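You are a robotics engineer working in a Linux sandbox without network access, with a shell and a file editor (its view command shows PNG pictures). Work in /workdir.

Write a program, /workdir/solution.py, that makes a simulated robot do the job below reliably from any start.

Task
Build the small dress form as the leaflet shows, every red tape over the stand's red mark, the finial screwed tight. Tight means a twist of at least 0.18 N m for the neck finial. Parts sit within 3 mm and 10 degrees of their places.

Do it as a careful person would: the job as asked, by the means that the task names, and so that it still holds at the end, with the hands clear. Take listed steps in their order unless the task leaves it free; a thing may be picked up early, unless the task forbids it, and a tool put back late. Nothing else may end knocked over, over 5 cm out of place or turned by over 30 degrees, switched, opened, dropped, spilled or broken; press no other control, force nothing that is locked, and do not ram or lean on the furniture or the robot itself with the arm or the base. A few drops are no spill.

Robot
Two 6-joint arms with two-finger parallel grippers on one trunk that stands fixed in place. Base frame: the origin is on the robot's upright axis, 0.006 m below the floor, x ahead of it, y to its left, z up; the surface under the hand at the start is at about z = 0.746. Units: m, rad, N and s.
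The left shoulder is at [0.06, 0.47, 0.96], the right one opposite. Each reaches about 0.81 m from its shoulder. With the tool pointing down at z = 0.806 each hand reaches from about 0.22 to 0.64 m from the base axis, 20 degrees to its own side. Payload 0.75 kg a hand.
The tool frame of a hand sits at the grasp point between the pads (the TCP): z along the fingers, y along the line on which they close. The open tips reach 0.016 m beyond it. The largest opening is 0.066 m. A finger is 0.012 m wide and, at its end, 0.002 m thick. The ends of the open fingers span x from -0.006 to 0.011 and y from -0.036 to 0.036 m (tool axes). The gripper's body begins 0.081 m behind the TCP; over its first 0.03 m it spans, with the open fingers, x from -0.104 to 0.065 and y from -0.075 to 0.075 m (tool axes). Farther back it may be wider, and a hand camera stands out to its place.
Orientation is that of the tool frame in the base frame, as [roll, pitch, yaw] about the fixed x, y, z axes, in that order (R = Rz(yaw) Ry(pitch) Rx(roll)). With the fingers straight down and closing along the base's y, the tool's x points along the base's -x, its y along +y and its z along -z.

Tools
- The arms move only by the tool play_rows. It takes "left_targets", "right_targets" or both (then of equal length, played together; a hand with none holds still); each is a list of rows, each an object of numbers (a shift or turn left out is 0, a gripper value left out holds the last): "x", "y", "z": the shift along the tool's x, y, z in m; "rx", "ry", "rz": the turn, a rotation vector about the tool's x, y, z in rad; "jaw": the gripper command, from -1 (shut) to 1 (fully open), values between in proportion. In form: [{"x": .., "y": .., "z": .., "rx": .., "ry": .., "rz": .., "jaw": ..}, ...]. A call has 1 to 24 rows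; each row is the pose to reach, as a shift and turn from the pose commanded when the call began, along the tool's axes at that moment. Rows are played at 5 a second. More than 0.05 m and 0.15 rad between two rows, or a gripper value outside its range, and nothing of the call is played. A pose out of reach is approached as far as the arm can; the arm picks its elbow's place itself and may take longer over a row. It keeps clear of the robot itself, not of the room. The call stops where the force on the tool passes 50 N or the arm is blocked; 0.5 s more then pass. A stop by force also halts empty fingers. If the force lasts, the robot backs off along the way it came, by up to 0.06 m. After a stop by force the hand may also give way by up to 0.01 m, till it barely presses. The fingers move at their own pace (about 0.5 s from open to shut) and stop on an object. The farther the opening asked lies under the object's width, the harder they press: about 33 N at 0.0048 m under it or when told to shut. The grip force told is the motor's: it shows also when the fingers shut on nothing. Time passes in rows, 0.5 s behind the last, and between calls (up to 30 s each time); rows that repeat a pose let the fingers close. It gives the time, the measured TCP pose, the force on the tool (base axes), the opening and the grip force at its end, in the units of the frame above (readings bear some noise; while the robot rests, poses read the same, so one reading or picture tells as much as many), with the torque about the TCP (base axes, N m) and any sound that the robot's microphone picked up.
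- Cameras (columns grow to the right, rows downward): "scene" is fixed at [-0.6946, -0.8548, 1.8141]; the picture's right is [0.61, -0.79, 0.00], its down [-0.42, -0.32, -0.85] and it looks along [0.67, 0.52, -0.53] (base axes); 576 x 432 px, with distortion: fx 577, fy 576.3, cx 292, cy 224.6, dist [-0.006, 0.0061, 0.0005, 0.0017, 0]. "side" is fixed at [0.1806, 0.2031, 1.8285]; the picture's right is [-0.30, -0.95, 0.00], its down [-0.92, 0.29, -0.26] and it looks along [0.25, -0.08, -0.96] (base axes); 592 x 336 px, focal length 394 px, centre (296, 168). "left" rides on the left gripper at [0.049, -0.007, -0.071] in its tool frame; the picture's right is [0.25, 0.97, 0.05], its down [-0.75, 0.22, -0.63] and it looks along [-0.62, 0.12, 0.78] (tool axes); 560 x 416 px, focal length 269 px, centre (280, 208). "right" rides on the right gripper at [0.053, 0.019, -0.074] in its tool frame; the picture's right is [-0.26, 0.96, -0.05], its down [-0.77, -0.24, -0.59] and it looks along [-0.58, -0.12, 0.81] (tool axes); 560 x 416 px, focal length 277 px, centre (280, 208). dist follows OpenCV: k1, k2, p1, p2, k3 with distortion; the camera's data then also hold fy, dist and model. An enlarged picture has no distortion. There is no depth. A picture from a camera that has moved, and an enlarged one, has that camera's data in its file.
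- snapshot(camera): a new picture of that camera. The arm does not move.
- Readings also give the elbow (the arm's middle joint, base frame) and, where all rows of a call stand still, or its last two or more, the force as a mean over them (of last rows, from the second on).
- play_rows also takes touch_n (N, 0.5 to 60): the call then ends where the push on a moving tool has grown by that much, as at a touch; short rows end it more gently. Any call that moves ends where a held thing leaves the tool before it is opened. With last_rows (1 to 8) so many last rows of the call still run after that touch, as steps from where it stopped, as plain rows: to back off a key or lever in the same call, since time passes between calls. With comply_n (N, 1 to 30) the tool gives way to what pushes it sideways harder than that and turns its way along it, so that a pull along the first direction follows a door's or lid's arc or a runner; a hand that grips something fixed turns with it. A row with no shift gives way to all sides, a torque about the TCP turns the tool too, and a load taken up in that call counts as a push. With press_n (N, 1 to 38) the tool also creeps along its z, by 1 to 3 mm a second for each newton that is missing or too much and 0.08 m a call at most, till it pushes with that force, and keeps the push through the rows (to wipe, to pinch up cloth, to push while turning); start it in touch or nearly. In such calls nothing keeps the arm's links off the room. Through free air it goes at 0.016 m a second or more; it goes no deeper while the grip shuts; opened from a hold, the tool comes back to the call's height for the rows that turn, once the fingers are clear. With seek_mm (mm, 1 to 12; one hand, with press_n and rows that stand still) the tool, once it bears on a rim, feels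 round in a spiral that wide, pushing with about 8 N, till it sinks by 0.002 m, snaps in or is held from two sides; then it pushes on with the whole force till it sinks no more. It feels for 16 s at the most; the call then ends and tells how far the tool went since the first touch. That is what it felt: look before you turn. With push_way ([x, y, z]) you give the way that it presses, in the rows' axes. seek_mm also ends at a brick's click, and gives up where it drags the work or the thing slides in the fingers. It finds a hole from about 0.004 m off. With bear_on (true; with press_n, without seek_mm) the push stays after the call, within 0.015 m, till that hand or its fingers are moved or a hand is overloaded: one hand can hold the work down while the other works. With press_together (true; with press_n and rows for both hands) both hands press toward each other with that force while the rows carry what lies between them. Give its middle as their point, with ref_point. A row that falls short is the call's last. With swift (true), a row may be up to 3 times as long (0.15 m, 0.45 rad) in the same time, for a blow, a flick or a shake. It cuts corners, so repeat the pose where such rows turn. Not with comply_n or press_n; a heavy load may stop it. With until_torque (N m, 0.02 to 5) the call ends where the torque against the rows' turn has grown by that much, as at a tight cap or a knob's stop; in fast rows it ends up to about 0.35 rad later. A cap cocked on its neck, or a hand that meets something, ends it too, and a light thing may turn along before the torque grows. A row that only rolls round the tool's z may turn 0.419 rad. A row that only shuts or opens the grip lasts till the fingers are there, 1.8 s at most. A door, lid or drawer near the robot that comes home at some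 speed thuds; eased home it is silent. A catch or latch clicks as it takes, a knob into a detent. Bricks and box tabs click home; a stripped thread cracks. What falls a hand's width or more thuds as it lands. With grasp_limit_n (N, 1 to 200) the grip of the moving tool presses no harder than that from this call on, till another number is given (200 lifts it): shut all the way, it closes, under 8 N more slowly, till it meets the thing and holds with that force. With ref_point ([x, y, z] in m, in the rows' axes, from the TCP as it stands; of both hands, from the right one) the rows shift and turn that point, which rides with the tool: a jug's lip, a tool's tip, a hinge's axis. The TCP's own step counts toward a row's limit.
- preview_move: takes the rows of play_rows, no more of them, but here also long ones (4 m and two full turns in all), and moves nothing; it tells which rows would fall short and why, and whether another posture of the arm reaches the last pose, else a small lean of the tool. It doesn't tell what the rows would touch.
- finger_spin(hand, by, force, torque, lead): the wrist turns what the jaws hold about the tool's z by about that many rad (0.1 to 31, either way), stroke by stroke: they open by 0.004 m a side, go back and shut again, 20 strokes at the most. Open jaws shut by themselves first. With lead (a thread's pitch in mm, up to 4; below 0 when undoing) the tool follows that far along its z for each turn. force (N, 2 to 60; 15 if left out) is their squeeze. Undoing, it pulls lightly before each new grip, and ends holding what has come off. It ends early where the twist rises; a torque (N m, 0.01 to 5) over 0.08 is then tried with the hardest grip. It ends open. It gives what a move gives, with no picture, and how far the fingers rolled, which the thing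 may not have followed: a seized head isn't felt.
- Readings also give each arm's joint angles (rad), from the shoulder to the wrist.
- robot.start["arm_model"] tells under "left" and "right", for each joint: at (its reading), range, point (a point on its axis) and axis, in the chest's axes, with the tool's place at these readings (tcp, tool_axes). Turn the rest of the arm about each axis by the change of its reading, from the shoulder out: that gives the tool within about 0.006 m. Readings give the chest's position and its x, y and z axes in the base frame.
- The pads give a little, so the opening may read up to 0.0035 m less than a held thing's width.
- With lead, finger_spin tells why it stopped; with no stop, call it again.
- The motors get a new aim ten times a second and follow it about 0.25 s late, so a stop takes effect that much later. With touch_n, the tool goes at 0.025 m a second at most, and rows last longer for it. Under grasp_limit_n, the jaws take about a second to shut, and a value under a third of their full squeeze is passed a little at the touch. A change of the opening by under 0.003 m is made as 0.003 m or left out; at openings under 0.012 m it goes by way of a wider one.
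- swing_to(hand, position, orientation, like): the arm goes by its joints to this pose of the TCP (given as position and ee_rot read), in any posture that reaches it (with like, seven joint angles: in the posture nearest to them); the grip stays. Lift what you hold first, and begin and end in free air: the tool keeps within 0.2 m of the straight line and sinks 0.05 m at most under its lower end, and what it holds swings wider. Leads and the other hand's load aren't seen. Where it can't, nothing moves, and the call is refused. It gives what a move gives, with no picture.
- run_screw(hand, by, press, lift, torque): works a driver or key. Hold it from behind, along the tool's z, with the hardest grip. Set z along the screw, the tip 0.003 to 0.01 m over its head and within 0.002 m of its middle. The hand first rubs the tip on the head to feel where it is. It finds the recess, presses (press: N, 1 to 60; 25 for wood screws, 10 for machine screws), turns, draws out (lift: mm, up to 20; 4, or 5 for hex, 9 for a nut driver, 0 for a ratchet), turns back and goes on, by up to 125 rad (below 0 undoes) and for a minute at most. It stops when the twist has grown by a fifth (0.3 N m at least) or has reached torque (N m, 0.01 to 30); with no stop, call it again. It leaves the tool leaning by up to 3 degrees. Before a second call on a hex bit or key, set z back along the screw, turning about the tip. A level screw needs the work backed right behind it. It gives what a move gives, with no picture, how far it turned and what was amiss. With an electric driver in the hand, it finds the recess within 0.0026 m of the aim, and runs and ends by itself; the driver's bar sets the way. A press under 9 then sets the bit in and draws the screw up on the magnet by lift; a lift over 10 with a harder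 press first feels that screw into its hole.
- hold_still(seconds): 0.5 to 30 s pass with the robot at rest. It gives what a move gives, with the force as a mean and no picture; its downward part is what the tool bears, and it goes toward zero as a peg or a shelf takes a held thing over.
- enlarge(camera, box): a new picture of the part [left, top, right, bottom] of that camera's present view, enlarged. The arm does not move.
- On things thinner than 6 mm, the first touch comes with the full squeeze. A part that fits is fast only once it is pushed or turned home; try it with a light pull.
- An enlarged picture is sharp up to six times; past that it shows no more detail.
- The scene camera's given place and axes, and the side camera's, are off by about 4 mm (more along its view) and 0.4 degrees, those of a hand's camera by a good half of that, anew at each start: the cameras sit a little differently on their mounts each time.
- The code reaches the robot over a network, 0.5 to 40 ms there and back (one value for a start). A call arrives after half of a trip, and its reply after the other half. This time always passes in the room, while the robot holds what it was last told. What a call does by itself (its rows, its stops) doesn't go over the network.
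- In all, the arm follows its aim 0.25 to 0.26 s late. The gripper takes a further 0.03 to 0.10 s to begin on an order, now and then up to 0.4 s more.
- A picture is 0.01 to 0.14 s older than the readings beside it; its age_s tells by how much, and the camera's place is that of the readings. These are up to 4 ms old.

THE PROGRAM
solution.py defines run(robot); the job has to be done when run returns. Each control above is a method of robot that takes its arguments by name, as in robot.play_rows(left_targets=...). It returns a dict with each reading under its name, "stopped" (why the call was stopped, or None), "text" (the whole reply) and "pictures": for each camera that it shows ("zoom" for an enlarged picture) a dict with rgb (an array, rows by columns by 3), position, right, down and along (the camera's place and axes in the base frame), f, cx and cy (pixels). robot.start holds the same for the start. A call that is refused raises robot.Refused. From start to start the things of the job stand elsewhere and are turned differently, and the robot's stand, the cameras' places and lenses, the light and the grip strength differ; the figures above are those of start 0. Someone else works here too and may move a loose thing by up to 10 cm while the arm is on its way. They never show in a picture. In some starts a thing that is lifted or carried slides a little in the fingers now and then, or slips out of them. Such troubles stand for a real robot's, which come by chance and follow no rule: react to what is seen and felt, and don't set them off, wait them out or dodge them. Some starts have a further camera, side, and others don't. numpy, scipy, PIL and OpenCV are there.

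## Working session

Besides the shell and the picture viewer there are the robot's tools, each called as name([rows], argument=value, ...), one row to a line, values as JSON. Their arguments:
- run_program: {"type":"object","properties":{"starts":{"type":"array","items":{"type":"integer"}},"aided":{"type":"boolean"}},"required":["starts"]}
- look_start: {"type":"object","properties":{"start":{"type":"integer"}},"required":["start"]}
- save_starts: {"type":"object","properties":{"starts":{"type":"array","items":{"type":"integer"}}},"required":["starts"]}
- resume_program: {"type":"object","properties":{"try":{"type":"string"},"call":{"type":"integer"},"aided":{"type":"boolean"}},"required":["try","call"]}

Start 0 reads:
time_s: 0.0
left_position: [0.3936, 0.1413, 0.9703]
left_ee_rot: [3.131, -0.009, 3.14]
left_ft_force: [-0.3, 0.4, 0.0]
left_torque: [-0.01, 0.0, -0.01]
left_opening: 0.066
left_grasp_force: 0.1
left_joint angles: [0.778, 0.408, 0.0, 1.3, 0.0, 1.445, 0.777]
left_elbow: [0.1838, 0.3481, 1.212]
right_position: [0.3689, -0.197, 1.0088]
right_ee_rot: [-3.131, -0.008, -3.14]
right_ft_force: [-1.3, -1.1, -0.7]
right_torque: [0.02, -0.01, 0.01]
right_opening: 0.066
right_grasp_force: 0.1
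right_joint angles: [0.724, 0.195, 0.0, 1.487, 0.0, 1.471, 0.723]
right_elbow: [0.148, -0.393, 1.2431]
chest position: [-0.0001, -0.0001, 0.96]
chest axes: [[1.0, 0.0001, 0.0], [-0.0001, 1.0, 0.0], [0.0, 0.0, 1.0]]
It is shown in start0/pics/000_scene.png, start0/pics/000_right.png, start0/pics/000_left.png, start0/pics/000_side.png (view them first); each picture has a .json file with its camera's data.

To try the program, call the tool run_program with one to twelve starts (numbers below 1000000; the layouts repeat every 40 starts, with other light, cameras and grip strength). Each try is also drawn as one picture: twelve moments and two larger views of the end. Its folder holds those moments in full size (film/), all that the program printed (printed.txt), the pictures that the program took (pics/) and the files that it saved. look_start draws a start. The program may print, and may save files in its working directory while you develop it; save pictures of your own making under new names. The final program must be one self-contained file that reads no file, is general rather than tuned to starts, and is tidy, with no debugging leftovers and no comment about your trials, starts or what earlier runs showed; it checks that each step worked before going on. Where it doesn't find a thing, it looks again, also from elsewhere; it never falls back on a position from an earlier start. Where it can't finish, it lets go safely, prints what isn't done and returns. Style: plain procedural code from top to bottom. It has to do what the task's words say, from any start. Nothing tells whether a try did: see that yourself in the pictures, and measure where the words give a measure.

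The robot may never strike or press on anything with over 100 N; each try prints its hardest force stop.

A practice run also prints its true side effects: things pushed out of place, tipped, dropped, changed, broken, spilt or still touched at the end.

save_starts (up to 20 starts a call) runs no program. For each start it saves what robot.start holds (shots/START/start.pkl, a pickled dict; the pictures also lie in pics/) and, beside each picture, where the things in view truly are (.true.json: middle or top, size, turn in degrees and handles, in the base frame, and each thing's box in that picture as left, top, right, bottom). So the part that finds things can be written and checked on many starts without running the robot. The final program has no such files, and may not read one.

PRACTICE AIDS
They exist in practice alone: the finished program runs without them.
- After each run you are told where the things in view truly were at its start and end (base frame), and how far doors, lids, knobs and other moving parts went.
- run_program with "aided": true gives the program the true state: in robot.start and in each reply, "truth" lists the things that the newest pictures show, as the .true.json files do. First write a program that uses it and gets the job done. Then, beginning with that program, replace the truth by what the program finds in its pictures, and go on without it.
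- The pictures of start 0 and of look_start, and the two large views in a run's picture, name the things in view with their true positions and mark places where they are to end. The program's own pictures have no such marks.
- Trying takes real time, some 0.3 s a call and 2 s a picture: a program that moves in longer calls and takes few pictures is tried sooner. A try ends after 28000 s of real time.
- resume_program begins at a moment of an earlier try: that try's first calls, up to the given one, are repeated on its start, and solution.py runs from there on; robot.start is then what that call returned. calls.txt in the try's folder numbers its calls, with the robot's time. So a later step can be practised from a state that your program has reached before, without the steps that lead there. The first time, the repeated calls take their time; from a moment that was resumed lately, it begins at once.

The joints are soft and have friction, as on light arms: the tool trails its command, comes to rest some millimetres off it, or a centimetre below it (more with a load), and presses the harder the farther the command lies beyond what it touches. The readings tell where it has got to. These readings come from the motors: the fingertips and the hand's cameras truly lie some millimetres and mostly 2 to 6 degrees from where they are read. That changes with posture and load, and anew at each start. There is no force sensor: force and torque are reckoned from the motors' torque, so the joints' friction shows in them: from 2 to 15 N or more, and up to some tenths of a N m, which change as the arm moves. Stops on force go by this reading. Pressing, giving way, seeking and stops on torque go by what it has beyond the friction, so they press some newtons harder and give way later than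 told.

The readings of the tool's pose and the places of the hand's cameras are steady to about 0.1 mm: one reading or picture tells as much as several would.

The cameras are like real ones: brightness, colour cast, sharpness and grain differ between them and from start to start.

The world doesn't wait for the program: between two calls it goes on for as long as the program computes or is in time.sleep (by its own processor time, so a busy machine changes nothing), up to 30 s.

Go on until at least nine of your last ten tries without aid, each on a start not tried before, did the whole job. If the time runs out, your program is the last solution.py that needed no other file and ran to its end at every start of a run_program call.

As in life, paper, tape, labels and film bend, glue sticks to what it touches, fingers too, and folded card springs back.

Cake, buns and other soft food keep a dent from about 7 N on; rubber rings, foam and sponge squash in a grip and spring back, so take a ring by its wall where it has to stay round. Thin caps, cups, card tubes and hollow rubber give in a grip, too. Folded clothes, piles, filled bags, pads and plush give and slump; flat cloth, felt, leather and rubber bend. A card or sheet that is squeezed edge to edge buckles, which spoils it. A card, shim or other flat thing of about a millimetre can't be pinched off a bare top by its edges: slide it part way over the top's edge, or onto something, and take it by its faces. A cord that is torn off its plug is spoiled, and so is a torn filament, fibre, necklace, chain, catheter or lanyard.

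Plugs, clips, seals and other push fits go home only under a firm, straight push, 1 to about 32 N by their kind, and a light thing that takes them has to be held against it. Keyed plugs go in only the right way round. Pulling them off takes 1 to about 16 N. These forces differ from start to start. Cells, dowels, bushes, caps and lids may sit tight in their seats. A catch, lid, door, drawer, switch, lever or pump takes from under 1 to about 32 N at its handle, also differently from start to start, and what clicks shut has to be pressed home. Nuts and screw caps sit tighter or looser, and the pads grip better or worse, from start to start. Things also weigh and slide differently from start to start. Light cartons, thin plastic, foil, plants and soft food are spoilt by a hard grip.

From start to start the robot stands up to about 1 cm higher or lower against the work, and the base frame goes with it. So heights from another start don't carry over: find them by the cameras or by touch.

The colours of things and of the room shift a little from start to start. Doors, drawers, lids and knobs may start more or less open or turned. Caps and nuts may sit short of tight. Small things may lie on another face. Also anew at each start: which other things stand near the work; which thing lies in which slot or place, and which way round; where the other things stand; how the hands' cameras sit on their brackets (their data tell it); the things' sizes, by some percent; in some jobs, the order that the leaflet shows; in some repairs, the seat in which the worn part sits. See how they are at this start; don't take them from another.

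```bash
cd /workdir; ls -laR . | head -50; for f in start0/pics/*.json; do echo $f; cat $f; echo; done; nproc; free -g
```

```text
.:
total 16
drwxr-xr-x  4 agent agent 4096 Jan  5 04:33 .
drwxr-xr-x 22 root  root  4096 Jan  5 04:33 ..
drwxr-xr-x  2 agent agent 4096 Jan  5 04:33 pics
drwxr-xr-x  3 agent agent 4096 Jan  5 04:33 start0

./pics:
total 8
drwxr-xr-x 2 agent agent 4096 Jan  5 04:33 .
drwxr-xr-x 4 agent agent 4096 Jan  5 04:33 ..

./start0:
total 12
drwxr-xr-x 3 agent agent 4096 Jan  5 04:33 .
drwxr-xr-x 4 agent agent 4096 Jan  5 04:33 ..
drwxr-xr-x 2 agent agent 4096 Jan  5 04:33 pics

./start0/pics:
total 1300
drwxr-xr-x 2 agent agent   4096 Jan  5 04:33 .
drwxr-xr-x 3 agent agent   4096 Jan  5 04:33 ..
-rw-r--r-- 1 agent agent    198 Jan  1  1970 000_left.json
-rw-r--r-- 1 agent agent 283117 Jan  1  1970 000_left.png
-rw-r--r-- 1 agent agent    199 Jan  1  1970 000_right.json
-rw-r--r-- 1 agent agent 301327 Jan  1  1970 000_right.png
-rw-r--r-- 1 agent agent    277 Jan  1  1970 000_scene.json
-rw-r--r-- 1 agent agent 389268 Jan  1  1970 000_scene.png
-rw-r--r-- 1 agent agent    197 Jan  1  1970 000_side.json
-rw-r--r-- 1 agent agent 320964 Jan  1  1970 000_side.png
start0/pics/000_left.json
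{"position": [0.3459, 0.1343, 1.0396], "right": [-0.2482, 0.9681, -0.0349], "down": [0.7509, 0.215, 0.6245], "along": [0.6121, 0.1288, -0.7803], "f": 269.3, "cx": 280.0, "cy": 208.0, "age_s": 0.024}
start0/pics/000_right.json
{"position": [0.3141, -0.1782, 1.085], "right": [0.2622, 0.9644, 0.0352], "down": [0.7768, -0.2326, 0.5851], "along": [0.5725, -0.1261, -0.8102], "f": 277.3, "cx": 280.0, "cy": 208.0, "age_s": 0.041}
start0/pics/000_scene.json
{"position": [-0.6946, -0.8548, 1.8141], "right": [0.6102, -0.7922, 0.0], "down": [-0.4192, -0.3229, -0.8485], "along": [0.6722, 0.5178, -0.5292], "f": 577.0, "cx": 292.0, "cy": 224.6, "fy": 576.3, "dist": [-0.006, 0.0061, 0.0005, 0.0017, 0], "model": "radial", "age_s": 0.054}
start0/pics/000_side.json
{"position": [0.1806, 0.2031, 1.8285], "right": [-0.2986, -0.9544, 0.0], "down": [-0.9204, 0.288, -0.2644], "along": [0.2524, -0.079, -0.9644], "f": 393.9, "cx": 296.0, "cy": 168.0, "age_s": 0.061}
2
               total        used        free      shared  buff/cache   available
Mem:               3           0           3           0           0           3
Swap:              0           0           0
```

View /workdir/start0/pics/000_scene.png

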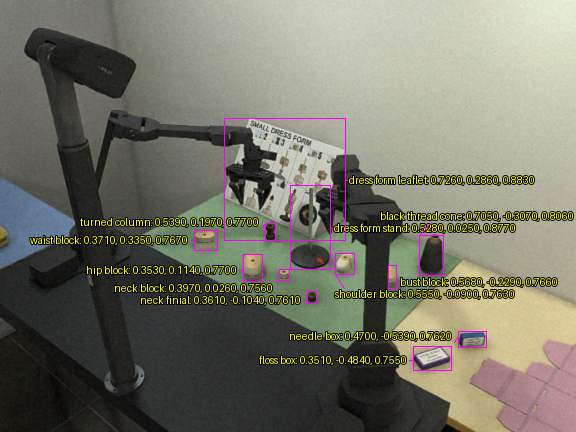

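View /workdir/start0/pics/000_right.png

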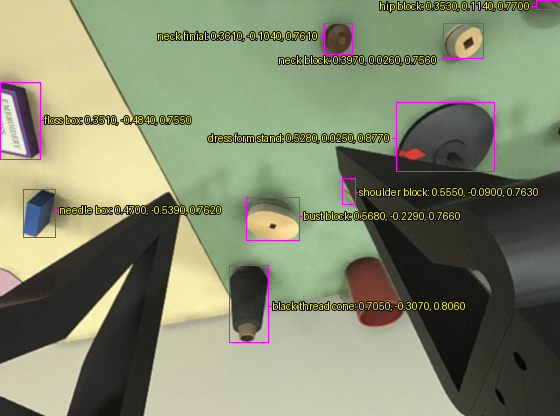

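View /workdir/start0/pics/000_left.png

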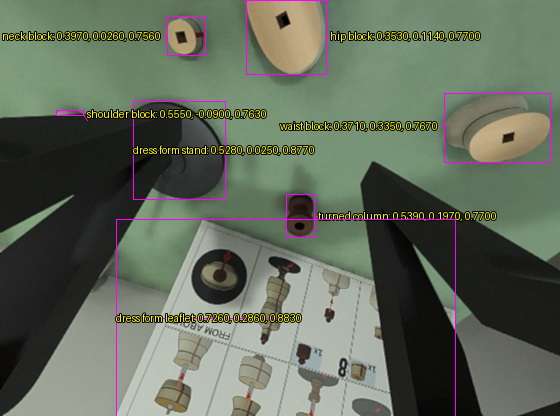

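View /workdir/start0/pics/000_side.png

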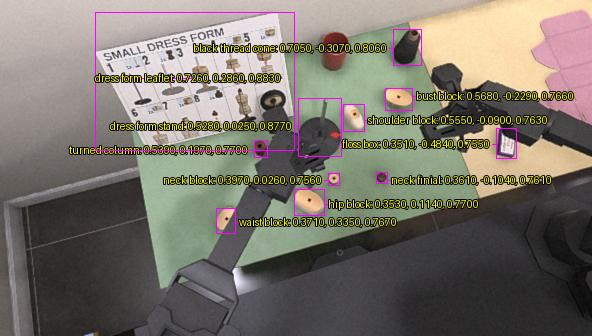

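save_starts(starts=[0,1,2,3,4,5,6,7,8,9,10,11,12,13,14,15,16,17,18,19])

```text
shots/0: start.pkl, pics/000_scene.true.json, pics/000_right.true.json, pics/000_left.true.json, pics/000_side.true.json
shots/1: start.pkl, pics/000_scene.true.json, pics/000_right.true.json, pics/000_left.true.json, pics/000_side.true.json
shots/2: start.pkl, pics/000_scene.true.json, pics/000_right.true.json, pics/000_left.true.json, pics/000_side.true.json
shots/3: start.pkl, pics/000_scene.true.json, pics/000_right.true.json, pics/000_left.true.json, pics/000_side.true.json
shots/4: start.pkl, pics/000_scene.true.json, pics/000_right.true.json, pics/000_left.true.json, pics/000_side.true.json
shots/5: start.pkl, pics/000_scene.true.json, pics/000_right.true.json, pics/000_left.true.json, pics/000_side.true.json
shots/6: start.pkl, pics/000_scene.true.json, pics/000_right.true.json, pics/000_left.true.json, pics/000_side.true.json
shots/7: start.pkl, pics/000_scene.true.json, pics/000_right.true.json, pics/000_left.true.json, pics/000_side.true.json
shots/8: start.pkl, pics/000_scene.true.json, pics/000_right.true.json, pics/000_left.true.json, pics/000_side.true.json
shots/9: start.pkl, pics/000_scene.true.json, pics/000_right.true.json, pics/000_left.true.json, pics/000_side.true.json
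shots/10: start.pkl, pics/000_scene.true.json, pics/000_right.true.json, pics/000_left.true.json, pics/000_side.true.json
shots/11: start.pkl, pics/000_scene.true.json, pics/000_right.true.json, pics/000_left.true.json, pics/000_side.true.json
shots/12: start.pkl, pics/000_scene.true.json, pics/000_right.true.json, pics/000_left.true.json, pics/000_side.true.json
shots/13: start.pkl, pics/000_scene.true.json, pics/000_right.true.json, pics/000_left.true.json, pics/000_side.true.json
shots/14: start.pkl, pics/000_scene.true.json, pics/000_right.true.json, pics/000_left.true.json, pics/000_side.true.json
shots/15: start.pkl, pics/000_scene.true.json, pics/000_right.true.json, pics/000_left.true.json, pics/000_side.true.json
shots/16: start.pkl, pics/000_scene.true.json, pics/000_right.true.json, pics/000_left.true.json, pics/000_side.true.json
shots/17: start.pkl, pics/000_scene.true.json, pics/000_right.true.json, pics/000_left.true.json, pics/000_side.true.json
shots/18: start.pkl, pics/000_scene.true.json, pics/000_right.true.json, pics/000_left.true.json, pics/000_side.true.json
shots/19: start.pkl, pics/000_scene.true.json, pics/000_right.true.json, pics/000_left.true.json, pics/000_side.true.json
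```

```bash
cd /workdir; ls -R shots/0; cat shots/0/pics/*scene.true.json; python3 -V; python3 -c "import cv2, scipy, numpy; print(cv2.__version__, scipy.__version__, numpy.__version__)"; pip list 2>/dev/null
```

```text
shots/0:
pics
start.pkl

shots/0/pics:
000_left.json
000_left.png
000_left.true.json
000_right.json
000_right.png
000_right.true.json
000_scene.json
000_scene.png
000_scene.true.json
000_side.json
000_side.png
000_side.true.json
{"time_s": 0.0, "things": [{"name": "dress form stand", "centre": [0.528, 0.025, 0.877], "size": [0.126, 0.126, 0.261], "yaw": -12.0, "tilt": 0, "foot_top_z": [0.746, 1.007], "box": [290, 185, 330, 269]}, {"name": "turned column", "centre": [0.539, 0.197, 0.77], "size": [0.033, 0.033, 0.047], "yaw": -75.0, "tilt": 0, "foot_top_z": [0.746, 0.793], "box": [265, 223, 275, 240]}, {"name": "hip block", "centre": [0.353, 0.114, 0.77], "size": [0.086, 0.056, 0.047], "yaw": 43.0, "tilt": 0, "foot_top_z": [0.746, 0.793], "box": [243, 254, 262, 281]}, {"name": "waist block", "centre": [0.371, 0.335, 0.767], "size": [0.076, 0.051, 0.043], "yaw": 128.0, "tilt": 0, "foot_top_z": [0.746, 0.789], "box": [194, 230, 217, 250]}, {"name": "bust block", "centre": [0.568, -0.229, 0.766], "size": [0.077, 0.054, 0.04], "yaw": 53.0, "tilt": 0, "foot_top_z": [0.746, 0.786], "box": [388, 265, 396, 288]}, {"name": "shoulder block", "centre": [0.555, -0.09, 0.763], "size": [0.084, 0.049, 0.035], "yaw": 11.0, "tilt": 0, "foot_top_z": [0.746, 0.781], "box": [335, 253, 354, 274]}, {"name": "neck block", "centre": [0.397, 0.026, 0.756], "size": [0.031, 0.029, 0.02], "yaw": -155.0, "tilt": 0, "foot_top_z": [0.746, 0.766], "box": [279, 269, 289, 280]}, {"name": "neck finial", "centre": [0.361, -0.104, 0.761], "size": [0.026, 0.026, 0.029], "yaw": 103.0, "tilt":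 0, "foot_top_z": [0.746, 0.775], "box": [307, 291, 316, 303]}, {"name": "floss box", "centre": [0.351, -0.484, 0.755], "size": [0.081, 0.043, 0.017], "yaw": -30.0, "tilt": 0, "foot_top_z": [0.746, 0.763], "box": [413, 346, 451, 370]}, {"name": "dress form leaflet", "centre": [0.726, 0.286, 0.883], "size": [0.433, 0.199, 0.273], "yaw": -93.0, "tilt": 0, "foot_top_z": [0.746, 1.019], "box": [224, 118, 345, 240]}, {"name": "black thread cone", "centre": [0.705, -0.307, 0.806], "size": [0.072, 0.07, 0.121], "yaw": -175.0, "tilt": 0, "foot_top_z": [0.746, 0.867], "box": [419, 235, 443, 275]}, {"name": "needle box", "centre": [0.47, -0.539, 0.762], "size": [0.062, 0.032, 0.017], "yaw": -46.0, "tilt": 90, "foot_top_z": [0.746, 0.778], "box": [458, 331, 486, 347]}]}Python 3.13.15
4.12.0 1.16.1 2.3.5
```

save_starts(starts=[20,21,22,23,24,25,26,27,28,29,30,31,32,33,34,35,36,37,38,39])

```text
shots/20: start.pkl, pics/000_scene.true.json, pics/000_right.true.json, pics/000_left.true.json, pics/000_side.true.json
shots/21: start.pkl, pics/000_scene.true.json, pics/000_right.true.json, pics/000_left.true.json, pics/000_side.true.json
shots/22: start.pkl, pics/000_scene.true.json, pics/000_right.true.json, pics/000_left.true.json, pics/000_side.true.json
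shots/23: start.pkl, pics/000_scene.true.json, pics/000_right.true.json, pics/000_left.true.json, pics/000_side.true.json
shots/24: start.pkl, pics/000_scene.true.json, pics/000_right.true.json, pics/000_left.true.json, pics/000_side.true.json
shots/25: start.pkl, pics/000_scene.true.json, pics/000_right.true.json, pics/000_left.true.json, pics/000_side.true.json
shots/26: start.pkl, pics/000_scene.true.json, pics/000_right.true.json, pics/000_left.true.json, pics/000_side.true.json
shots/27: start.pkl, pics/000_scene.true.json, pics/000_right.true.json, pics/000_left.true.json, pics/000_side.true.json
shots/28: start.pkl, pics/000_scene.true.json, pics/000_right.true.json, pics/000_left.true.json, pics/000_side.true.json
shots/29: start.pkl, pics/000_scene.true.json, pics/000_right.true.json, pics/000_left.true.json, pics/000_side.true.json
shots/30: start.pkl, pics/000_scene.true.json, pics/000_right.true.json, pics/000_left.true.json, pics/000_side.true.json
shots/31: start.pkl, pics/000_scene.true.json, pics/000_right.true.json, pics/000_left.true.json, pics/000_side.true.json
shots/32: start.pkl, pics/000_scene.true.json, pics/000_right.true.json, pics/000_left.true.json, pics/000_side.true.json
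shots/33: start.pkl, pics/000_scene.true.json, pics/000_right.true.json, pics/000_left.true.json, pics/000_side.true.json
shots/34: start.pkl, pics/000_scene.true.json, pics/000_right.true.json, pics/000_left.true.json, pics/000_side.true.json
shots/35: start.pkl, pics/000_scene.true.json, pics/000_right.true.json, pics/000_left.true.json, pics/000_side.true.json
shots/36: start.pkl, pics/000_scene.true.json, pics/000_right.true.json, pics/000_left.true.json, pics/000_side.true.json
shots/37: start.pkl, pics/000_scene.true.json, pics/000_right.true.json, pics/000_left.true.json, pics/000_side.true.json
shots/38: start.pkl, pics/000_scene.true.json, pics/000_right.true.json, pics/000_left.true.json, pics/000_side.true.json
shots/39: start.pkl, pics/000_scene.true.json, pics/000_right.true.json, pics/000_left.true.json, pics/000_side.true.json
```

```bash
cd /workdir; python3 -c "
import pickle,pprint
s=pickle.load(open('shots/0/start.pkl','rb'))
for k,v in s.items():
    if k=='pictures':
        for c,p in v.items(): print(c,{a:(b if a!='rgb' else b.shape) for a,b in p.items()})
    else: print(k); pprint.pprint(v,width=200)
"
python3 -c "
import json,glob
for s in range(20):
    T={}
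    for f in glob.glob(f'shots/{s}/pics/*.true.json'):
        for t in json.load(open(f))['things']: T[t['name']]=t
    print(s,len(glob.glob(f'shots/{s}/pics/*.true.json')))
    if s<6:
      for n,t in T.items(): print('   ',n,t['centre'],t['size'],t['yaw'],t['tilt'],t['foot_top_z'],[k for k in t if k not in ('name','centre','size','yaw','tilt','foot_top_z','box')])
"
```

```text
stopped
None
text
('time_s: 0.0\n'
 'left_position: [0.3936, 0.1413, 0.9703]\n'
 'left_ee_rot: [3.131, -0.009, 3.14]\n'
 'left_ft_force: [-0.3, 0.4, 0.0]\n'
 'left_torque: [-0.01, 0.0, -0.01]\n'
 'left_opening: 0.066\n'
 'left_grasp_force: 0.1\n'
 'left_joint angles: [0.778, 0.408, 0.0, 1.3, 0.0, 1.445, 0.777]\n'
 'left_elbow: [0.1838, 0.3481, 1.212]\n'
 'right_position: [0.3689, -0.197, 1.0088]\n'
 'right_ee_rot: [-3.131, -0.008, -3.14]\n'
 'right_ft_force: [-1.3, -1.1, -0.7]\n'
 'right_torque: [0.02, -0.01, 0.01]\n'
 'right_opening: 0.066\n'
 'right_grasp_force: 0.1\n'
 'right_joint angles: [0.724, 0.195, 0.0, 1.487, 0.0, 1.471, 0.723]\n'
 'right_elbow: [0.148, -0.393, 1.2431]\n'
 'chest position: [-0.0001, -0.0001, 0.96]\n'
 'chest axes: [[1.0, 0.0001, 0.0], [-0.0001, 1.0, 0.0], [0.0, 0.0, 1.0]]')
time_s
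0.0
left_position
[0.3936, 0.1413, 0.9703]
left_ee_rot
[3.131, -0.009, 3.14]
left_ft_force
[-0.3, 0.4, 0.0]
left_torque
[-0.01, 0.0, -0.01]
left_opening
0.066
left_grasp_force
0.1
left_joint angles
[0.778, 0.408, 0.0, 1.3, 0.0, 1.445, 0.777]
left_elbow
[0.1838, 0.3481, 1.212]
right_position
[0.3689, -0.197, 1.0088]
right_ee_rot
[-3.131, -0.008, -3.14]
right_ft_force
[-1.3, -1.1, -0.7]
right_torque
[0.02, -0.01, 0.01]
right_opening
0.066
right_grasp_force
0.1
right_joint angles
[0.724, 0.195, 0.0, 1.487, 0.0, 1.471, 0.723]
right_elbow
[0.148, -0.393, 1.2431]
chest position
[-0.0001, -0.0001, 0.96]
chest axes
[[1.0, 0.0001, 0.0], [-0.0001, 1.0, 0.0], [0.0, 0.0, 1.0]]
scene {'position': array([-0.6946, -0.8548,  1.8141]), 'right': array([ 0.6102, -0.7922,  0.    ]), 'down': array([-0.4192, -0.3229, -0.8485]), 'along': array([ 0.6722,  0.5178, -0.5292]), 'f': 577.0, 'cx': 292.0, 'cy': 224.6, 'fy': 576.3, 'dist': array([-0.006 ,  0.0061,  0.0005,  0.0017,  0.    ]), 'model': 'radial', 'age_s': 0.054, 'rgb': (432, 576, 3)}
right {'position': array([ 0.3141, -0.1782,  1.085 ]), 'right': array([0.2622, 0.9644, 0.0352]), 'down': array([ 0.7768, -0.2326,  0.5851]), 'along': array([ 0.5725, -0.1261, -0.8102]), 'f': 277.3, 'cx': 280.0, 'cy': 208.0, 'age_s': 0.041, 'rgb': (416, 560, 3)}
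left {'position': array([0.3459, 0.1343, 1.0396]), 'right': array([-0.2482,  0.9681, -0.0349]), 'down': array([0.7509, 0.215 , 0.6245]), 'along': array([ 0.6121,  0.1288, -0.7803]), 'f': 269.3, 'cx': 280.0, 'cy': 208.0, 'age_s': 0.024, 'rgb': (416, 560, 3)}
side {'position': array([0.1806, 0.2031, 1.8285]), 'right': array([-0.2986, -0.9544,  0.    ]), 'down': array([-0.9204,  0.288 , -0.2644]), 'along': array([ 0.2524, -0.079 , -0.9644]), 'f': 393.9, 'cx': 296.0, 'cy': 168.0, 'age_s': 0.061, 'rgb': (336, 592, 3)}
arm_model
{'left': {'at': [0.77859, 0.40911, 0.0, 1.30062, -0.00052, 1.44583, 0.77667],
          'axis': [[0.0, 0.0, -1.0], [0.7023, 0.7119, 0.0], [0.0, 0.0, 0.0], [0.7023, 0.7119, 0.0], [-0.705, 0.6956, 0.1385], [0.7024, 0.7118, 0.0005], [0.0095, -0.0101, 0.9999]],
          'point': [[0.06, 0.47, -0.0481], [0.06, 0.47, 0.0], [0.06, 0.47, 0.0], [0.1838, 0.3478, 0.2516], [0.3248, 0.2087, 0.2239], [0.3953, 0.1392, 0.21], [0.3943, 0.1402, 0.1053]],
          'range': [[-3.05433, 3.05433], [-1.81514, 1.22173], [0.0, 0.0], [0.03491, 3.10669], [-3.05433, 3.05433], [-1.8326, 2.19911], [-3.05433, 3.05433]],
          'slides': [False, False, False, False, False, False, False],
          'tcp': [0.3935, 0.1412, 0.0103],
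          'tool_axes': [[-1.0, 0.0012, 0.0087], [0.0013, 0.9999, 0.0101], [-0.0087, 0.0101, -0.9999]]},
 'right': {'at': [0.72449, 0.19618, 0.0, 1.48737, -0.00052, 1.47219, 0.72239],
           'axis': [[0.0, 0.0, 1.0], [-0.6627, 0.7489, 0.0], [0.0, 0.0, 0.0], [-0.6627, 0.7489, 0.0], [0.7441, 0.6585, -0.1125], [-0.6628, 0.7488, -0.0005], [-0.0102, -0.0097, -0.9999]],
           'point': [[0.06, -0.47, -0.048], [0.06, -0.47, 0.0], [0.06, -0.47, 0.0], [0.1475, -0.3925, 0.2826], [0.2964, -0.2608, 0.2601], [0.3708, -0.195, 0.2489], [0.3697, -0.196, 0.1442]],
           'range': [[-3.05433, 3.05433], [-1.81514, 1.22173], [0.0, 0.0], [0.03491, 3.10669], [-3.05433, 3.05433], [-1.8326, 2.19911], [-3.05433, 3.05433]],
           'slides': [False, False, False, False, False, False, False],
           'tcp': [0.3688, -0.1969, 0.0492],
           'tool_axes': [[-1.0, -0.0013, 0.0095], [-0.0014, 1.0, -0.0097], [-0.0094, -0.0097, -0.9999]]}}
0 4
    dress form stand [0.528, 0.025, 0.877] [0.126, 0.126, 0.261] -12.0 0 [0.746, 1.007] []
    turned column [0.539, 0.197, 0.77] [0.033, 0.033, 0.047] -75.0 0 [0.746, 0.793] []
    hip block [0.353, 0.114, 0.77] [0.086, 0.056, 0.047] 43.0 0 [0.746, 0.793] []
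    waist block [0.371, 0.335, 0.767] [0.076, 0.051, 0.043] 128.0 0 [0.746, 0.789] []
    bust block [0.568, -0.229, 0.766] [0.077, 0.054, 0.04] 53.0 0 [0.746, 0.786] []
    shoulder block [0.555, -0.09, 0.763] [0.084, 0.049, 0.035] 11.0 0 [0.746, 0.781] []
    neck block [0.397, 0.026, 0.756] [0.031, 0.029, 0.02] -155.0 0 [0.746, 0.766] []
    neck finial [0.361, -0.104, 0.761] [0.026, 0.026, 0.029] 103.0 0 [0.746, 0.775] []
    floss box [0.351, -0.484, 0.755] [0.081, 0.043, 0.017] -30.0 0 [0.746, 0.763] []
    dress form leaflet [0.726, 0.286, 0.883] [0.433, 0.199, 0.273] -93.0 0 [0.746, 1.019] []
    black thread cone [0.705, -0.307, 0.806] [0.072, 0.07, 0.121] -175.0 0 [0.746, 0.867] []
    needle box [0.47, -0.539, 0.762] [0.062, 0.032, 0.017] -46.0 90 [0.746, 0.778] []
1 4
    dress form stand [0.375, -0.079, 0.881] [0.129, 0.129, 0.269] -177.0 0 [0.746, 1.015] []
    turned column [0.503, -0.048, 0.77] [0.035, 0.035, 0.049] 178.0 0 [0.746, 0.794] []
    hip block [0.622, -0.211, 0.77] [0.088, 0.058, 0.049] 139.0 0 [0.746, 0.794] []
    waist block [0.505, -0.362, 0.768] [0.078, 0.052, 0.044] -138.0 0 [0.746, 0.79] []
    bust block [0.332, 0.188, 0.766] [0.08, 0.056, 0.041] -102.0 0 [0.746, 0.787] []
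    shoulder block [0.478, 0.149, 0.764] [0.086, 0.05, 0.036] 169.0 0 [0.746, 0.781] []
    neck block [0.365, -0.254, 0.756] [0.032, 0.03, 0.021] 109.0 0 [0.746, 0.766] []
    neck finial [0.598, -0.043, 0.761] [0.027, 0.027, 0.03] -179.0 0 [0.746, 0.776] []
    dress form leaflet [0.682, 0.24, 0.873] [0.401, 0.184, 0.254] -83.0 0 [0.746, 0.999] []
2 4
    dress form stand [0.485, 0.073, 0.875] [0.122, 0.122, 0.254] 8.0 0 [0.748, 1.001] []
    turned column [0.43, -0.009, 0.771] [0.033, 0.033, 0.046] 29.0 0 [0.748, 0.793] []
    hip block [0.464, -0.211, 0.771] [0.083, 0.054, 0.046] -122.0 0 [0.748, 0.793] []
    waist block [0.446, 0.319, 0.769] [0.073, 0.049, 0.042] -149.0 0 [0.748, 0.789] []
    bust block [0.318, -0.17, 0.767] [0.075, 0.053, 0.039] 52.0 0 [0.748, 0.786] []
    shoulder block [0.364, 0.297, 0.764] [0.081, 0.047, 0.034] -78.0 0 [0.748, 0.781] []
    neck block [0.445, 0.249, 0.757] [0.03, 0.028, 0.019] -150.0 0 [0.748, 0.767] []
    neck finial [0.341, -0.007, 0.762] [0.025, 0.025, 0.028] 169.0 0 [0.748, 0.776] []
    dress form leaflet [0.686, 0.24, 0.871] [0.391, 0.179, 0.247] -84.0 0 [0.748, 0.994] []
3 4
    dress form stand [0.278, 0.078, 0.86] [0.123, 0.123, 0.257] 74.0 0 [0.731, 0.988] []
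    turned column [0.309, 0.298, 0.755] [0.033, 0.033, 0.046] 16.0 0 [0.731, 0.778] []
    hip block [0.24, 0.326, 0.755] [0.084, 0.055, 0.046] 41.0 0 [0.731, 0.778] []
    waist block [0.321, 0.445, 0.753] [0.074, 0.05, 0.042] 75.0 0 [0.731, 0.774] []
    bust block [0.271, -0.266, 0.751] [0.076, 0.053, 0.039] 158.0 0 [0.731, 0.771] []
    shoulder block [0.52, -0.03, 0.748] [0.082, 0.048, 0.034] -147.0 0 [0.732, 0.765] []
    neck block [0.377, 0.016, 0.741] [0.031, 0.028, 0.02] 131.0 0 [0.732, 0.751] []
    neck finial [0.35, 0.252, 0.746] [0.026, 0.026, 0.029] -107.0 0 [0.731, 0.76] []
    dress form leaflet [0.553, 0.361, 0.858] [0.4, 0.183, 0.253] -83.0 0 [0.731, 0.984] []
4 4
    dress form stand [0.471, 0.075, 0.869] [0.127, 0.127, 0.264] -31.0 0 [0.737, 1.001] []
    turned column [0.571, -0.189, 0.761] [0.034, 0.034, 0.048] -60.0 0 [0.737, 0.785] []
    hip block [0.295, -0.232, 0.761] [0.086, 0.056, 0.048] -5.0 0 [0.737, 0.785] []
    waist block [0.611, 0.283, 0.759] [0.076, 0.051, 0.043] -101.0 0 [0.737, 0.781] []
    bust block [0.539, 0.277, 0.757] [0.078, 0.055, 0.04] 95.0 0 [0.737, 0.778] []
    shoulder block [0.559, -0.068, 0.755] [0.084, 0.049, 0.035] 79.0 0 [0.737, 0.772] []
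    neck block [0.436, -0.125, 0.747] [0.032, 0.029, 0.02] 148.0 0 [0.737, 0.757] []
    neck finial [0.386, 0.272, 0.752] [0.026, 0.026, 0.03] 171.0 0 [0.737, 0.767] []
    floss box [0.262, -0.453, 0.746] [0.087, 0.046, 0.018] 28.0 0 [0.737, 0.755] []
    needle box [0.399, -0.481, 0.745] [0.065, 0.034, 0.016] -15.0 0 [0.737, 0.753] []
5 4
    dress form stand [0.422, 0.007, 0.868] [0.121, 0.121, 0.252] 3.0 0 [0.742, 0.994] []
    turned column [0.45, -0.19, 0.765] [0.032, 0.032, 0.045] -160.0 0 [0.742, 0.787] []
    hip block [0.286, -0.204, 0.765] [0.083, 0.054, 0.045] 23.0 0 [0.742, 0.787] []
    waist block [0.459, 0.319, 0.763] [0.073, 0.049, 0.041] 62.0 0 [0.742, 0.783] []
    bust block [0.372, 0.223, 0.761] [0.075, 0.052, 0.038] 98.0 0 [0.742, 0.78] []
    shoulder block [0.424, -0.324, 0.759] [0.081, 0.047, 0.033] 151.0 0 [0.742, 0.775] []
    neck block [0.517, -0.101, 0.752] [0.03, 0.028, 0.019] 92.0 0 [0.742, 0.761] []
    neck finial [0.289, -0.035, 0.756] [0.025, 0.025, 0.028] -116.0 0 [0.742, 0.77] []
    dress form leaflet [0.617, 0.282, 0.879] [0.432, 0.198, 0.273] -85.0 0 [0.742, 1.015] []
    grey thread cone [0.676, -0.111, 0.803] [0.076, 0.074, 0.123] -57.0 0 [0.742, 0.865] []
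6 4
7 4
8 4
9 4
10 4
11 4
12 4
13 4
14 4
15 4
16 4
17 4
18 4
19 4
```

```bash
cd /workdir; mkdir -p dev; cat > dev/common.py <<'E'
import json,glob,pickle,numpy as np
def truth(s):
    T={}
    for f in glob.glob(f'/workdir/shots/{s}/pics/*.true.json'):
        for t in json.load(open(f))['things']: T[t['name']]=t
    return T
def start(s): return pickle.load(open(f'/workdir/shots/{s}/start.pkl','rb'))
PARTS=['dress form stand','turned column','hip block','waist block','bust block','shoulder block','neck block','neck finial']
E
cd dev; python3 -c "
from common import *
names=set()
for s in range(40):
    T=truth(s); st=start(s); names|=set(T)
    S=T['dress form stand']
    print(s,list(st['pictures']),S['centre'],S['size'],S['yaw'],S['foot_top_z'],[n for n in PARTS if n not in T],[ (n,T[n]['tilt']) for n in PARTS if n in T and T[n]['tilt']], np.round(st['pictures']['scene']['position'],2), np.round(st['pictures']['side']['position'],2) if 'side' in st['pictures'] else '')
print(names)
"; python3 -c "import matplotlib; print(matplotlib.__version__)"; python3 -c "import torch"; python3 -c "import sklearn"; python3 -c "import mujoco"; which gcc g++ cc
```

```text
0 ['scene', 'right', 'left', 'side'] [0.528, 0.025, 0.877] [0.126, 0.126, 0.261] -12.0 [0.746, 1.007] [] [] [-0.69 -0.85  1.81] [0.18 0.2  1.83]
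1 ['scene', 'right', 'left', 'side'] [0.375, -0.079, 0.881] [0.129, 0.129, 0.269] -177.0 [0.746, 1.015] [] [] [0.54 0.74 1.41] [-0.24  0.93  2.16]
2 ['scene', 'right', 'left', 'side'] [0.485, 0.073, 0.875] [0.122, 0.122, 0.254] 8.0 [0.748, 1.001] [] [] [-0.3   0.86  2.2 ] [0.25 0.08 1.81]
3 ['scene', 'right', 'left', 'side'] [0.278, 0.078, 0.86] [0.123, 0.123, 0.257] 74.0 [0.731, 0.988] [] [] [-0.19 -0.54  1.41] [-0.09  0.2   1.76]
4 ['scene', 'right', 'left', 'side'] [0.471, 0.075, 0.869] [0.127, 0.127, 0.264] -31.0 [0.737, 1.001] [] [] [0.23 1.02 1.83] [0.14 0.32 1.81]
5 ['scene', 'right', 'left', 'side'] [0.422, 0.007, 0.868] [0.121, 0.121, 0.252] 3.0 [0.742, 0.994] [] [] [-0.24  0.62  1.43] [0.09 0.16 1.84]
6 ['scene', 'right', 'left', 'side'] [0.384, 0.273, 0.877] [0.125, 0.125, 0.26] 62.0 [0.747, 1.007] [] [] [-0.24 -0.28  1.47] [0.1  0.13 1.84]
7 ['scene', 'right', 'left', 'side'] [0.516, 0.022, 0.86] [0.123, 0.123, 0.256] 177.0 [0.732, 0.988] [] [] [0.58 0.57 1.6 ] [0.04 0.23 1.77]
8 ['scene', 'right', 'left', 'side'] [0.37, -0.012, 0.868] [0.12, 0.12, 0.249] -89.0 [0.743, 0.993] [] [] [0.06 0.99 1.76] [0.52 0.05 1.84]
9 ['scene', 'right', 'left', 'side'] [0.517, 0.113, 0.861] [0.126, 0.126, 0.262] 95.0 [0.73, 0.992] [] [] [0.81 0.8  1.37] [0.29 0.2  2.16]
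10 ['scene', 'right', 'left', 'side'] [0.334, 0.181, 0.865] [0.118, 0.118, 0.246] 43.0 [0.742, 0.988] [] [] [ 0.78 -0.55  1.58] [ 0.21 -0.94  1.82]
11 ['scene', 'right', 'left', 'side'] [0.409, 0.05, 0.864] [0.113, 0.113, 0.236] -95.0 [0.746, 0.982] [] [] [-0.27 -0.41  1.53] [-0.05  0.41  2.1 ]
12 ['scene', 'right', 'left', 'side'] [0.423, -0.038, 0.866] [0.119, 0.119, 0.247] -106.0 [0.742, 0.989] [] [] [ 0.36 -1.12  1.55] [0.15 0.03 1.8 ]
13 ['scene', 'right', 'left', 'side'] [0.279, 0.12, 0.87] [0.116, 0.116, 0.242] 2.0 [0.749, 0.991] [] [] [ 0.04 -0.59  1.7 ] [-0.21 -0.03  2.18]
14 ['scene', 'right', 'left', 'side'] [0.364, -0.032, 0.874] [0.129, 0.129, 0.268] 3.0 [0.741, 1.008] [] [] [-0.29  0.87  2.17] [0.51 0.13 1.79]
15 ['scene', 'right', 'left', 'side'] [0.504, 0.107, 0.864] [0.118, 0.118, 0.246] -119.0 [0.741, 0.987] [] [] [0.24 0.93 1.41] [0.09 0.23 1.82]
16 ['scene', 'right', 'left', 'side'] [0.385, 0.005, 0.861] [0.124, 0.124, 0.258] -166.0 [0.732, 0.99] [] [] [ 0.39 -0.64  1.53] [-0.05  0.24  2.1 ]
17 ['scene', 'right', 'left', 'side'] [0.382, 0.007, 0.871] [0.129, 0.129, 0.269] 26.0 [0.737, 1.006] [] [] [0.24 0.81 1.4 ] [0.01 0.01 1.78]
18 ['scene', 'right', 'left', 'side'] [0.332, -0.191, 0.857] [0.114, 0.114, 0.237] -122.0 [0.738, 0.975] [] [] [0.53 0.55 1.48] [0.16 0.05 1.78]
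19 ['scene', 'right', 'left', 'side'] [0.382, 0.086, 0.855] [0.113, 0.113, 0.236] 172.0 [0.737, 0.973] [] [] [0.17 0.71 1.47] [0.36 0.39 2.11]
20 ['scene', 'right', 'left', 'side'] [0.459, -0.012, 0.857] [0.112, 0.112, 0.232] 136.0 [0.741, 0.974] [] [] [ 0.66 -0.39  1.6 ] [0.14 0.18 1.78]
21 ['scene', 'right', 'left', 'side'] [0.492, 0.055, 0.877] [0.126, 0.126, 0.262] -91.0 [0.746, 1.008] [] [] [-0.03  1.04  2.21] [0.22 0.36 1.78]
22 ['scene', 'right', 'left', 'side'] [0.505, -0.03, 0.853] [0.111, 0.111, 0.231] 172.0 [0.738, 0.969] [] [] [0.24 0.67 1.54] [ 0.58 -0.27  1.79]
23 ['scene', 'right', 'left', 'side'] [0.519, -0.013, 0.881] [0.129, 0.129, 0.267] 55.0 [0.747, 1.015] [] [] [0.05 0.81 1.4 ] [0.14 0.11 1.84]
24 ['scene', 'right', 'left', 'side'] [0.324, -0.042, 0.861] [0.12, 0.12, 0.249] 123.0 [0.736, 0.985] [] [] [ 0.3  -0.94  1.63] [0.08 0.26 1.74]
25 ['scene', 'right', 'left', 'side'] [0.399, 0.137, 0.855] [0.116, 0.116, 0.241] 119.0 [0.735, 0.975] [] [] [0.49 0.85 1.42] [0.05 0.04 1.79]
26 ['scene', 'right', 'left', 'side'] [0.332, 0.025, 0.86] [0.113, 0.113, 0.235] -91.0 [0.742, 0.977] [] [] [0.21 0.79 1.46] [-0.08  0.35  2.08]
27 ['scene', 'right', 'left', 'side'] [0.489, 0.029, 0.867] [0.125, 0.125, 0.26] 19.0 [0.737, 0.997] [] [] [-0.22 -0.52  1.46] [0.15 0.28 1.78]
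28 ['scene', 'right', 'left', 'side'] [0.445, 0.11, 0.854] [0.118, 0.118, 0.246] 140.0 [0.731, 0.977] [] [] [0.17 0.71 1.57] [ 0.38 -0.04  1.81]
29 ['scene', 'right', 'left', 'side'] [0.417, -0.073, 0.865] [0.121, 0.121, 0.253] -113.0 [0.739, 0.991] [] [] [-0.24 -0.45  1.42] [-0.04 -0.01  2.07]
30 ['scene', 'right', 'left', 'side'] [0.498, 0.019, 0.864] [0.115, 0.115, 0.24] -93.0 [0.744, 0.984] [] [] [-0.14  0.46  1.56] [ 0.16 -0.1   1.82]
31 ['scene', 'right', 'left', 'side'] [0.372, 0.092, 0.877] [0.123, 0.123, 0.257] 176.0 [0.749, 1.006] [] [] [0.25 1.14 1.59] [-0.12 -0.04  2.13]
32 ['scene', 'right', 'left', 'side'] [0.484, 0.02, 0.858] [0.118, 0.118, 0.245] 47.0 [0.736, 0.981] [] [] [-0.3   0.58  1.87] [0.02 0.06 1.79]
33 ['scene', 'right', 'left', 'side'] [0.429, 0.14, 0.875] [0.129, 0.129, 0.268] 137.0 [0.741, 1.009] [] [] [-0.22 -0.22  1.48] [0.29 0.23 1.82]
34 ['scene', 'right', 'left', 'side'] [0.546, -0.153, 0.849] [0.113, 0.113, 0.234] -113.0 [0.731, 0.966] [] [] [ 0.02 -0.51  1.9 ] [0.6  0.13 1.75]
35 ['scene', 'right', 'left', 'side'] [0.408, -0.015, 0.861] [0.116, 0.116, 0.242] -173.0 [0.74, 0.983] [] [] [ 0.71 -0.55  1.53] [0.14 0.04 1.81]
36 ['scene', 'right', 'left', 'side'] [0.369, 0.17, 0.865] [0.113, 0.113, 0.236] 179.0 [0.747, 0.982] [] [] [0.03 0.94 1.38] [0.16 0.25 2.17]
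37 ['scene', 'right', 'left', 'side'] [0.564, 0.005, 0.874] [0.12, 0.12, 0.25] 43.0 [0.749, 0.999] [] [] [0.43 0.84 1.41] [ 0.45 -0.18  2.21]
38 ['scene', 'right', 'left', 'side'] [0.385, 0.071, 0.874] [0.122, 0.122, 0.255] -122.0 [0.746, 1.001] [] [] [-0.17  1.06  1.63] [-0.06  0.17  2.18]
39 ['scene', 'right', 'left', 'side'] [0.484, -0.044, 0.866] [0.128, 0.128, 0.266] -171.0 [0.734, 0.999] [] [] [ 0.67 -0.74  1.36] [-0.07  0.99  1.53]
{'dress form stand', 'turned column', 'pink mailer left outer wall', 'pink mailer left back ear', 'bust block', 'neck block', 'dress form leaflet', 'hip block', 'needle box', 'black thread cone', 'pencil cup', 'grey thread cone', 'pink mailer left front ear', 'shoulder block', 'floss box', 'pink mailer left wall top', 'waist block', 'neck finial', 'pink mailer left inner wall'}Traceback (most recent call last):
  File "<string>", line 1, in <module>
    import matplotlib; print(matplotlib.__version__)
    ^^^^^^^^^^^^^^^^^
ModuleNotFoundError: No module named 'matplotlib'
Traceback (most recent call last):
  File "<string>", line 1, in <module>
    import torch
ModuleNotFoundError: No module named 'torch'
Traceback (most recent call last):
  File "<string>", line 1, in <module>
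    import sklearn
ModuleNotFoundError: No module named 'sklearn'
which: no gcc in (/usr/local/sbin:/usr/local/bin:/usr/sbin:/usr/bin:/sbin:/bin)
which: no g++ in (/usr/local/sbin:/usr/local/bin:/usr/sbin:/usr/bin:/sbin:/bin)
which: no cc in (/usr/local/sbin:/usr/local/bin:/usr/sbin:/usr/bin:/sbin:/bin)
```

```bash
cd /workdir/dev; python3 -c "
from common import *
import cv2
rows=[]
for r in range(3):
    row=[]
    for c in range(3):
        s=1+r*3+c
        im=start(s)['pictures']['scene']['rgb']
        print(im.shape)
        row.append(cv2.resize(im,(576,432)))
    rows.append(np.hstack(row))
cv2.imwrite('m.png',np.vstack(rows)[:,:,::-1])
"
```

```text
(432, 576, 3)
(432, 576, 3)
(432, 576, 3)
(432, 576, 3)
(432, 576, 3)
(432, 576, 3)
(432, 576, 3)
(432, 576, 3)
(432, 576, 3)
```

View /workdir/dev/m.png

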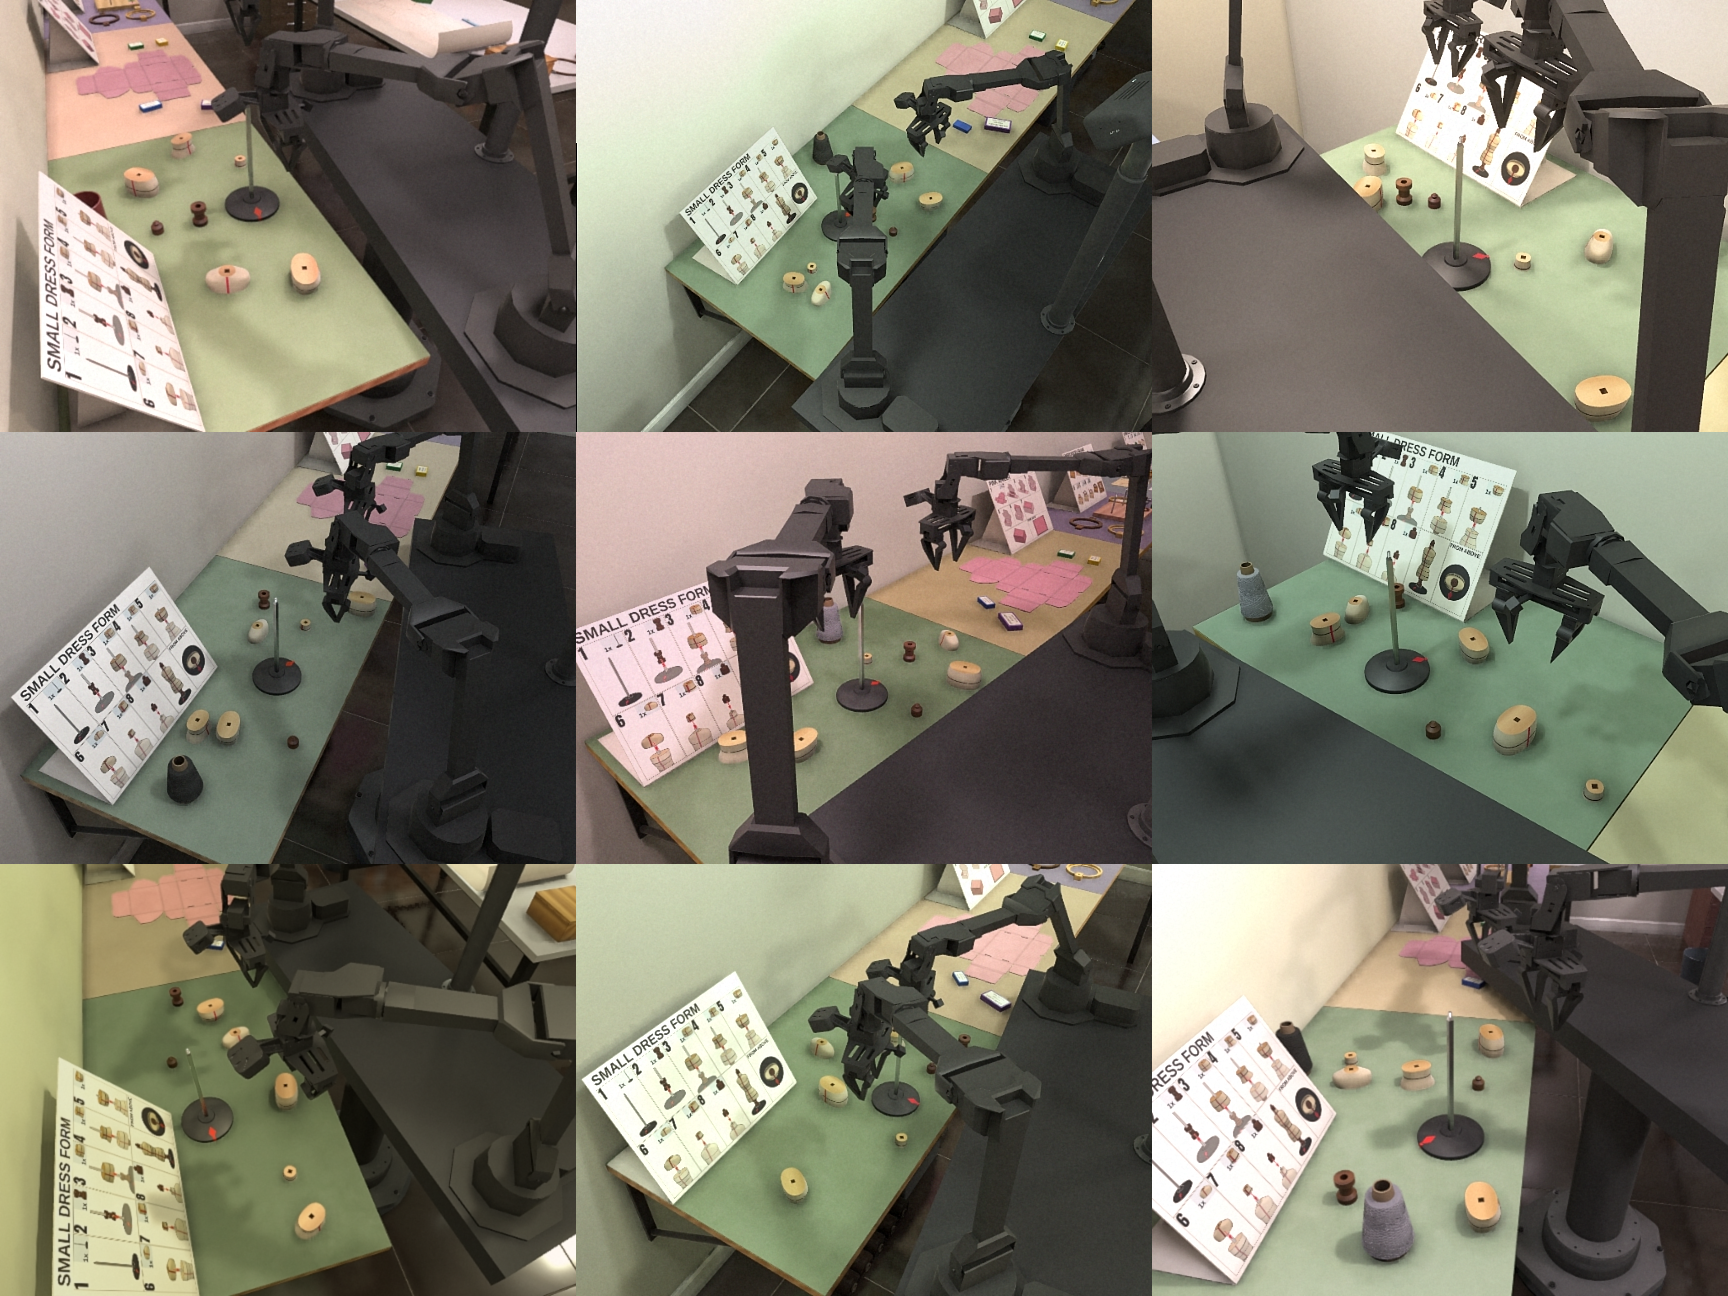

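```bash
cd /workdir; cat > solution.py <<'E'
import numpy as np, pickle, time
def proj(p,X):
    d=np.array(X)-p['position']; z=d@p['along']
    return p['cx']+p['f']*(d@p['right'])/z, p['cy']+p['f']*(d@p['down'])/z, z
def run(robot):
    st=robot.start
    print([k for k in st]); print([m for m in dir(robot) if not m.startswith('_')])
    T={t['name']:t for t in st['truth']} if isinstance(st['truth'],list) else st['truth']
    print(st['truth'])
    p=st['pictures']['scene']
    for n,t in T.items():
        if n=='dress form leaflet':
            u,v,z=proj(p,t['centre']); h=0.22*p['f']/z
            r=robot.enlarge(camera='scene',box=[int(max(0,u-h)),int(max(0,v-h)),int(min(575,u+h)),int(min(431,v+h))])
            print(n,r['text'],{k:(v if k!='rgb' else v.shape) for k,v in r['pictures']['zoom'].items()})
        elif 'block' in n or n in('turned column','neck finial','dress form stand'):
            pts=[t['centre']]
            if 'stand' in n: pts=[t['centre'][:2]+[t['foot_top_z'][1]-0.02],t['centre'][:2]+[t['foot_top_z'][0]+0.02]]
            for c in pts:
                u,v,z=proj(p,c); h=36
                try:
                    r=robot.enlarge(camera='scene',box=[int(max(0,u-48)),int(max(0,v-h)),int(min(575,u+48)),int(min(431,v+h))])
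                    print(n,r['text'],{k:(v if k!='rgb' else v.shape) for k,v in r['pictures']['zoom'].items()})
                except robot.Refused as e: print(e)
E
```

```text
(no output)
```

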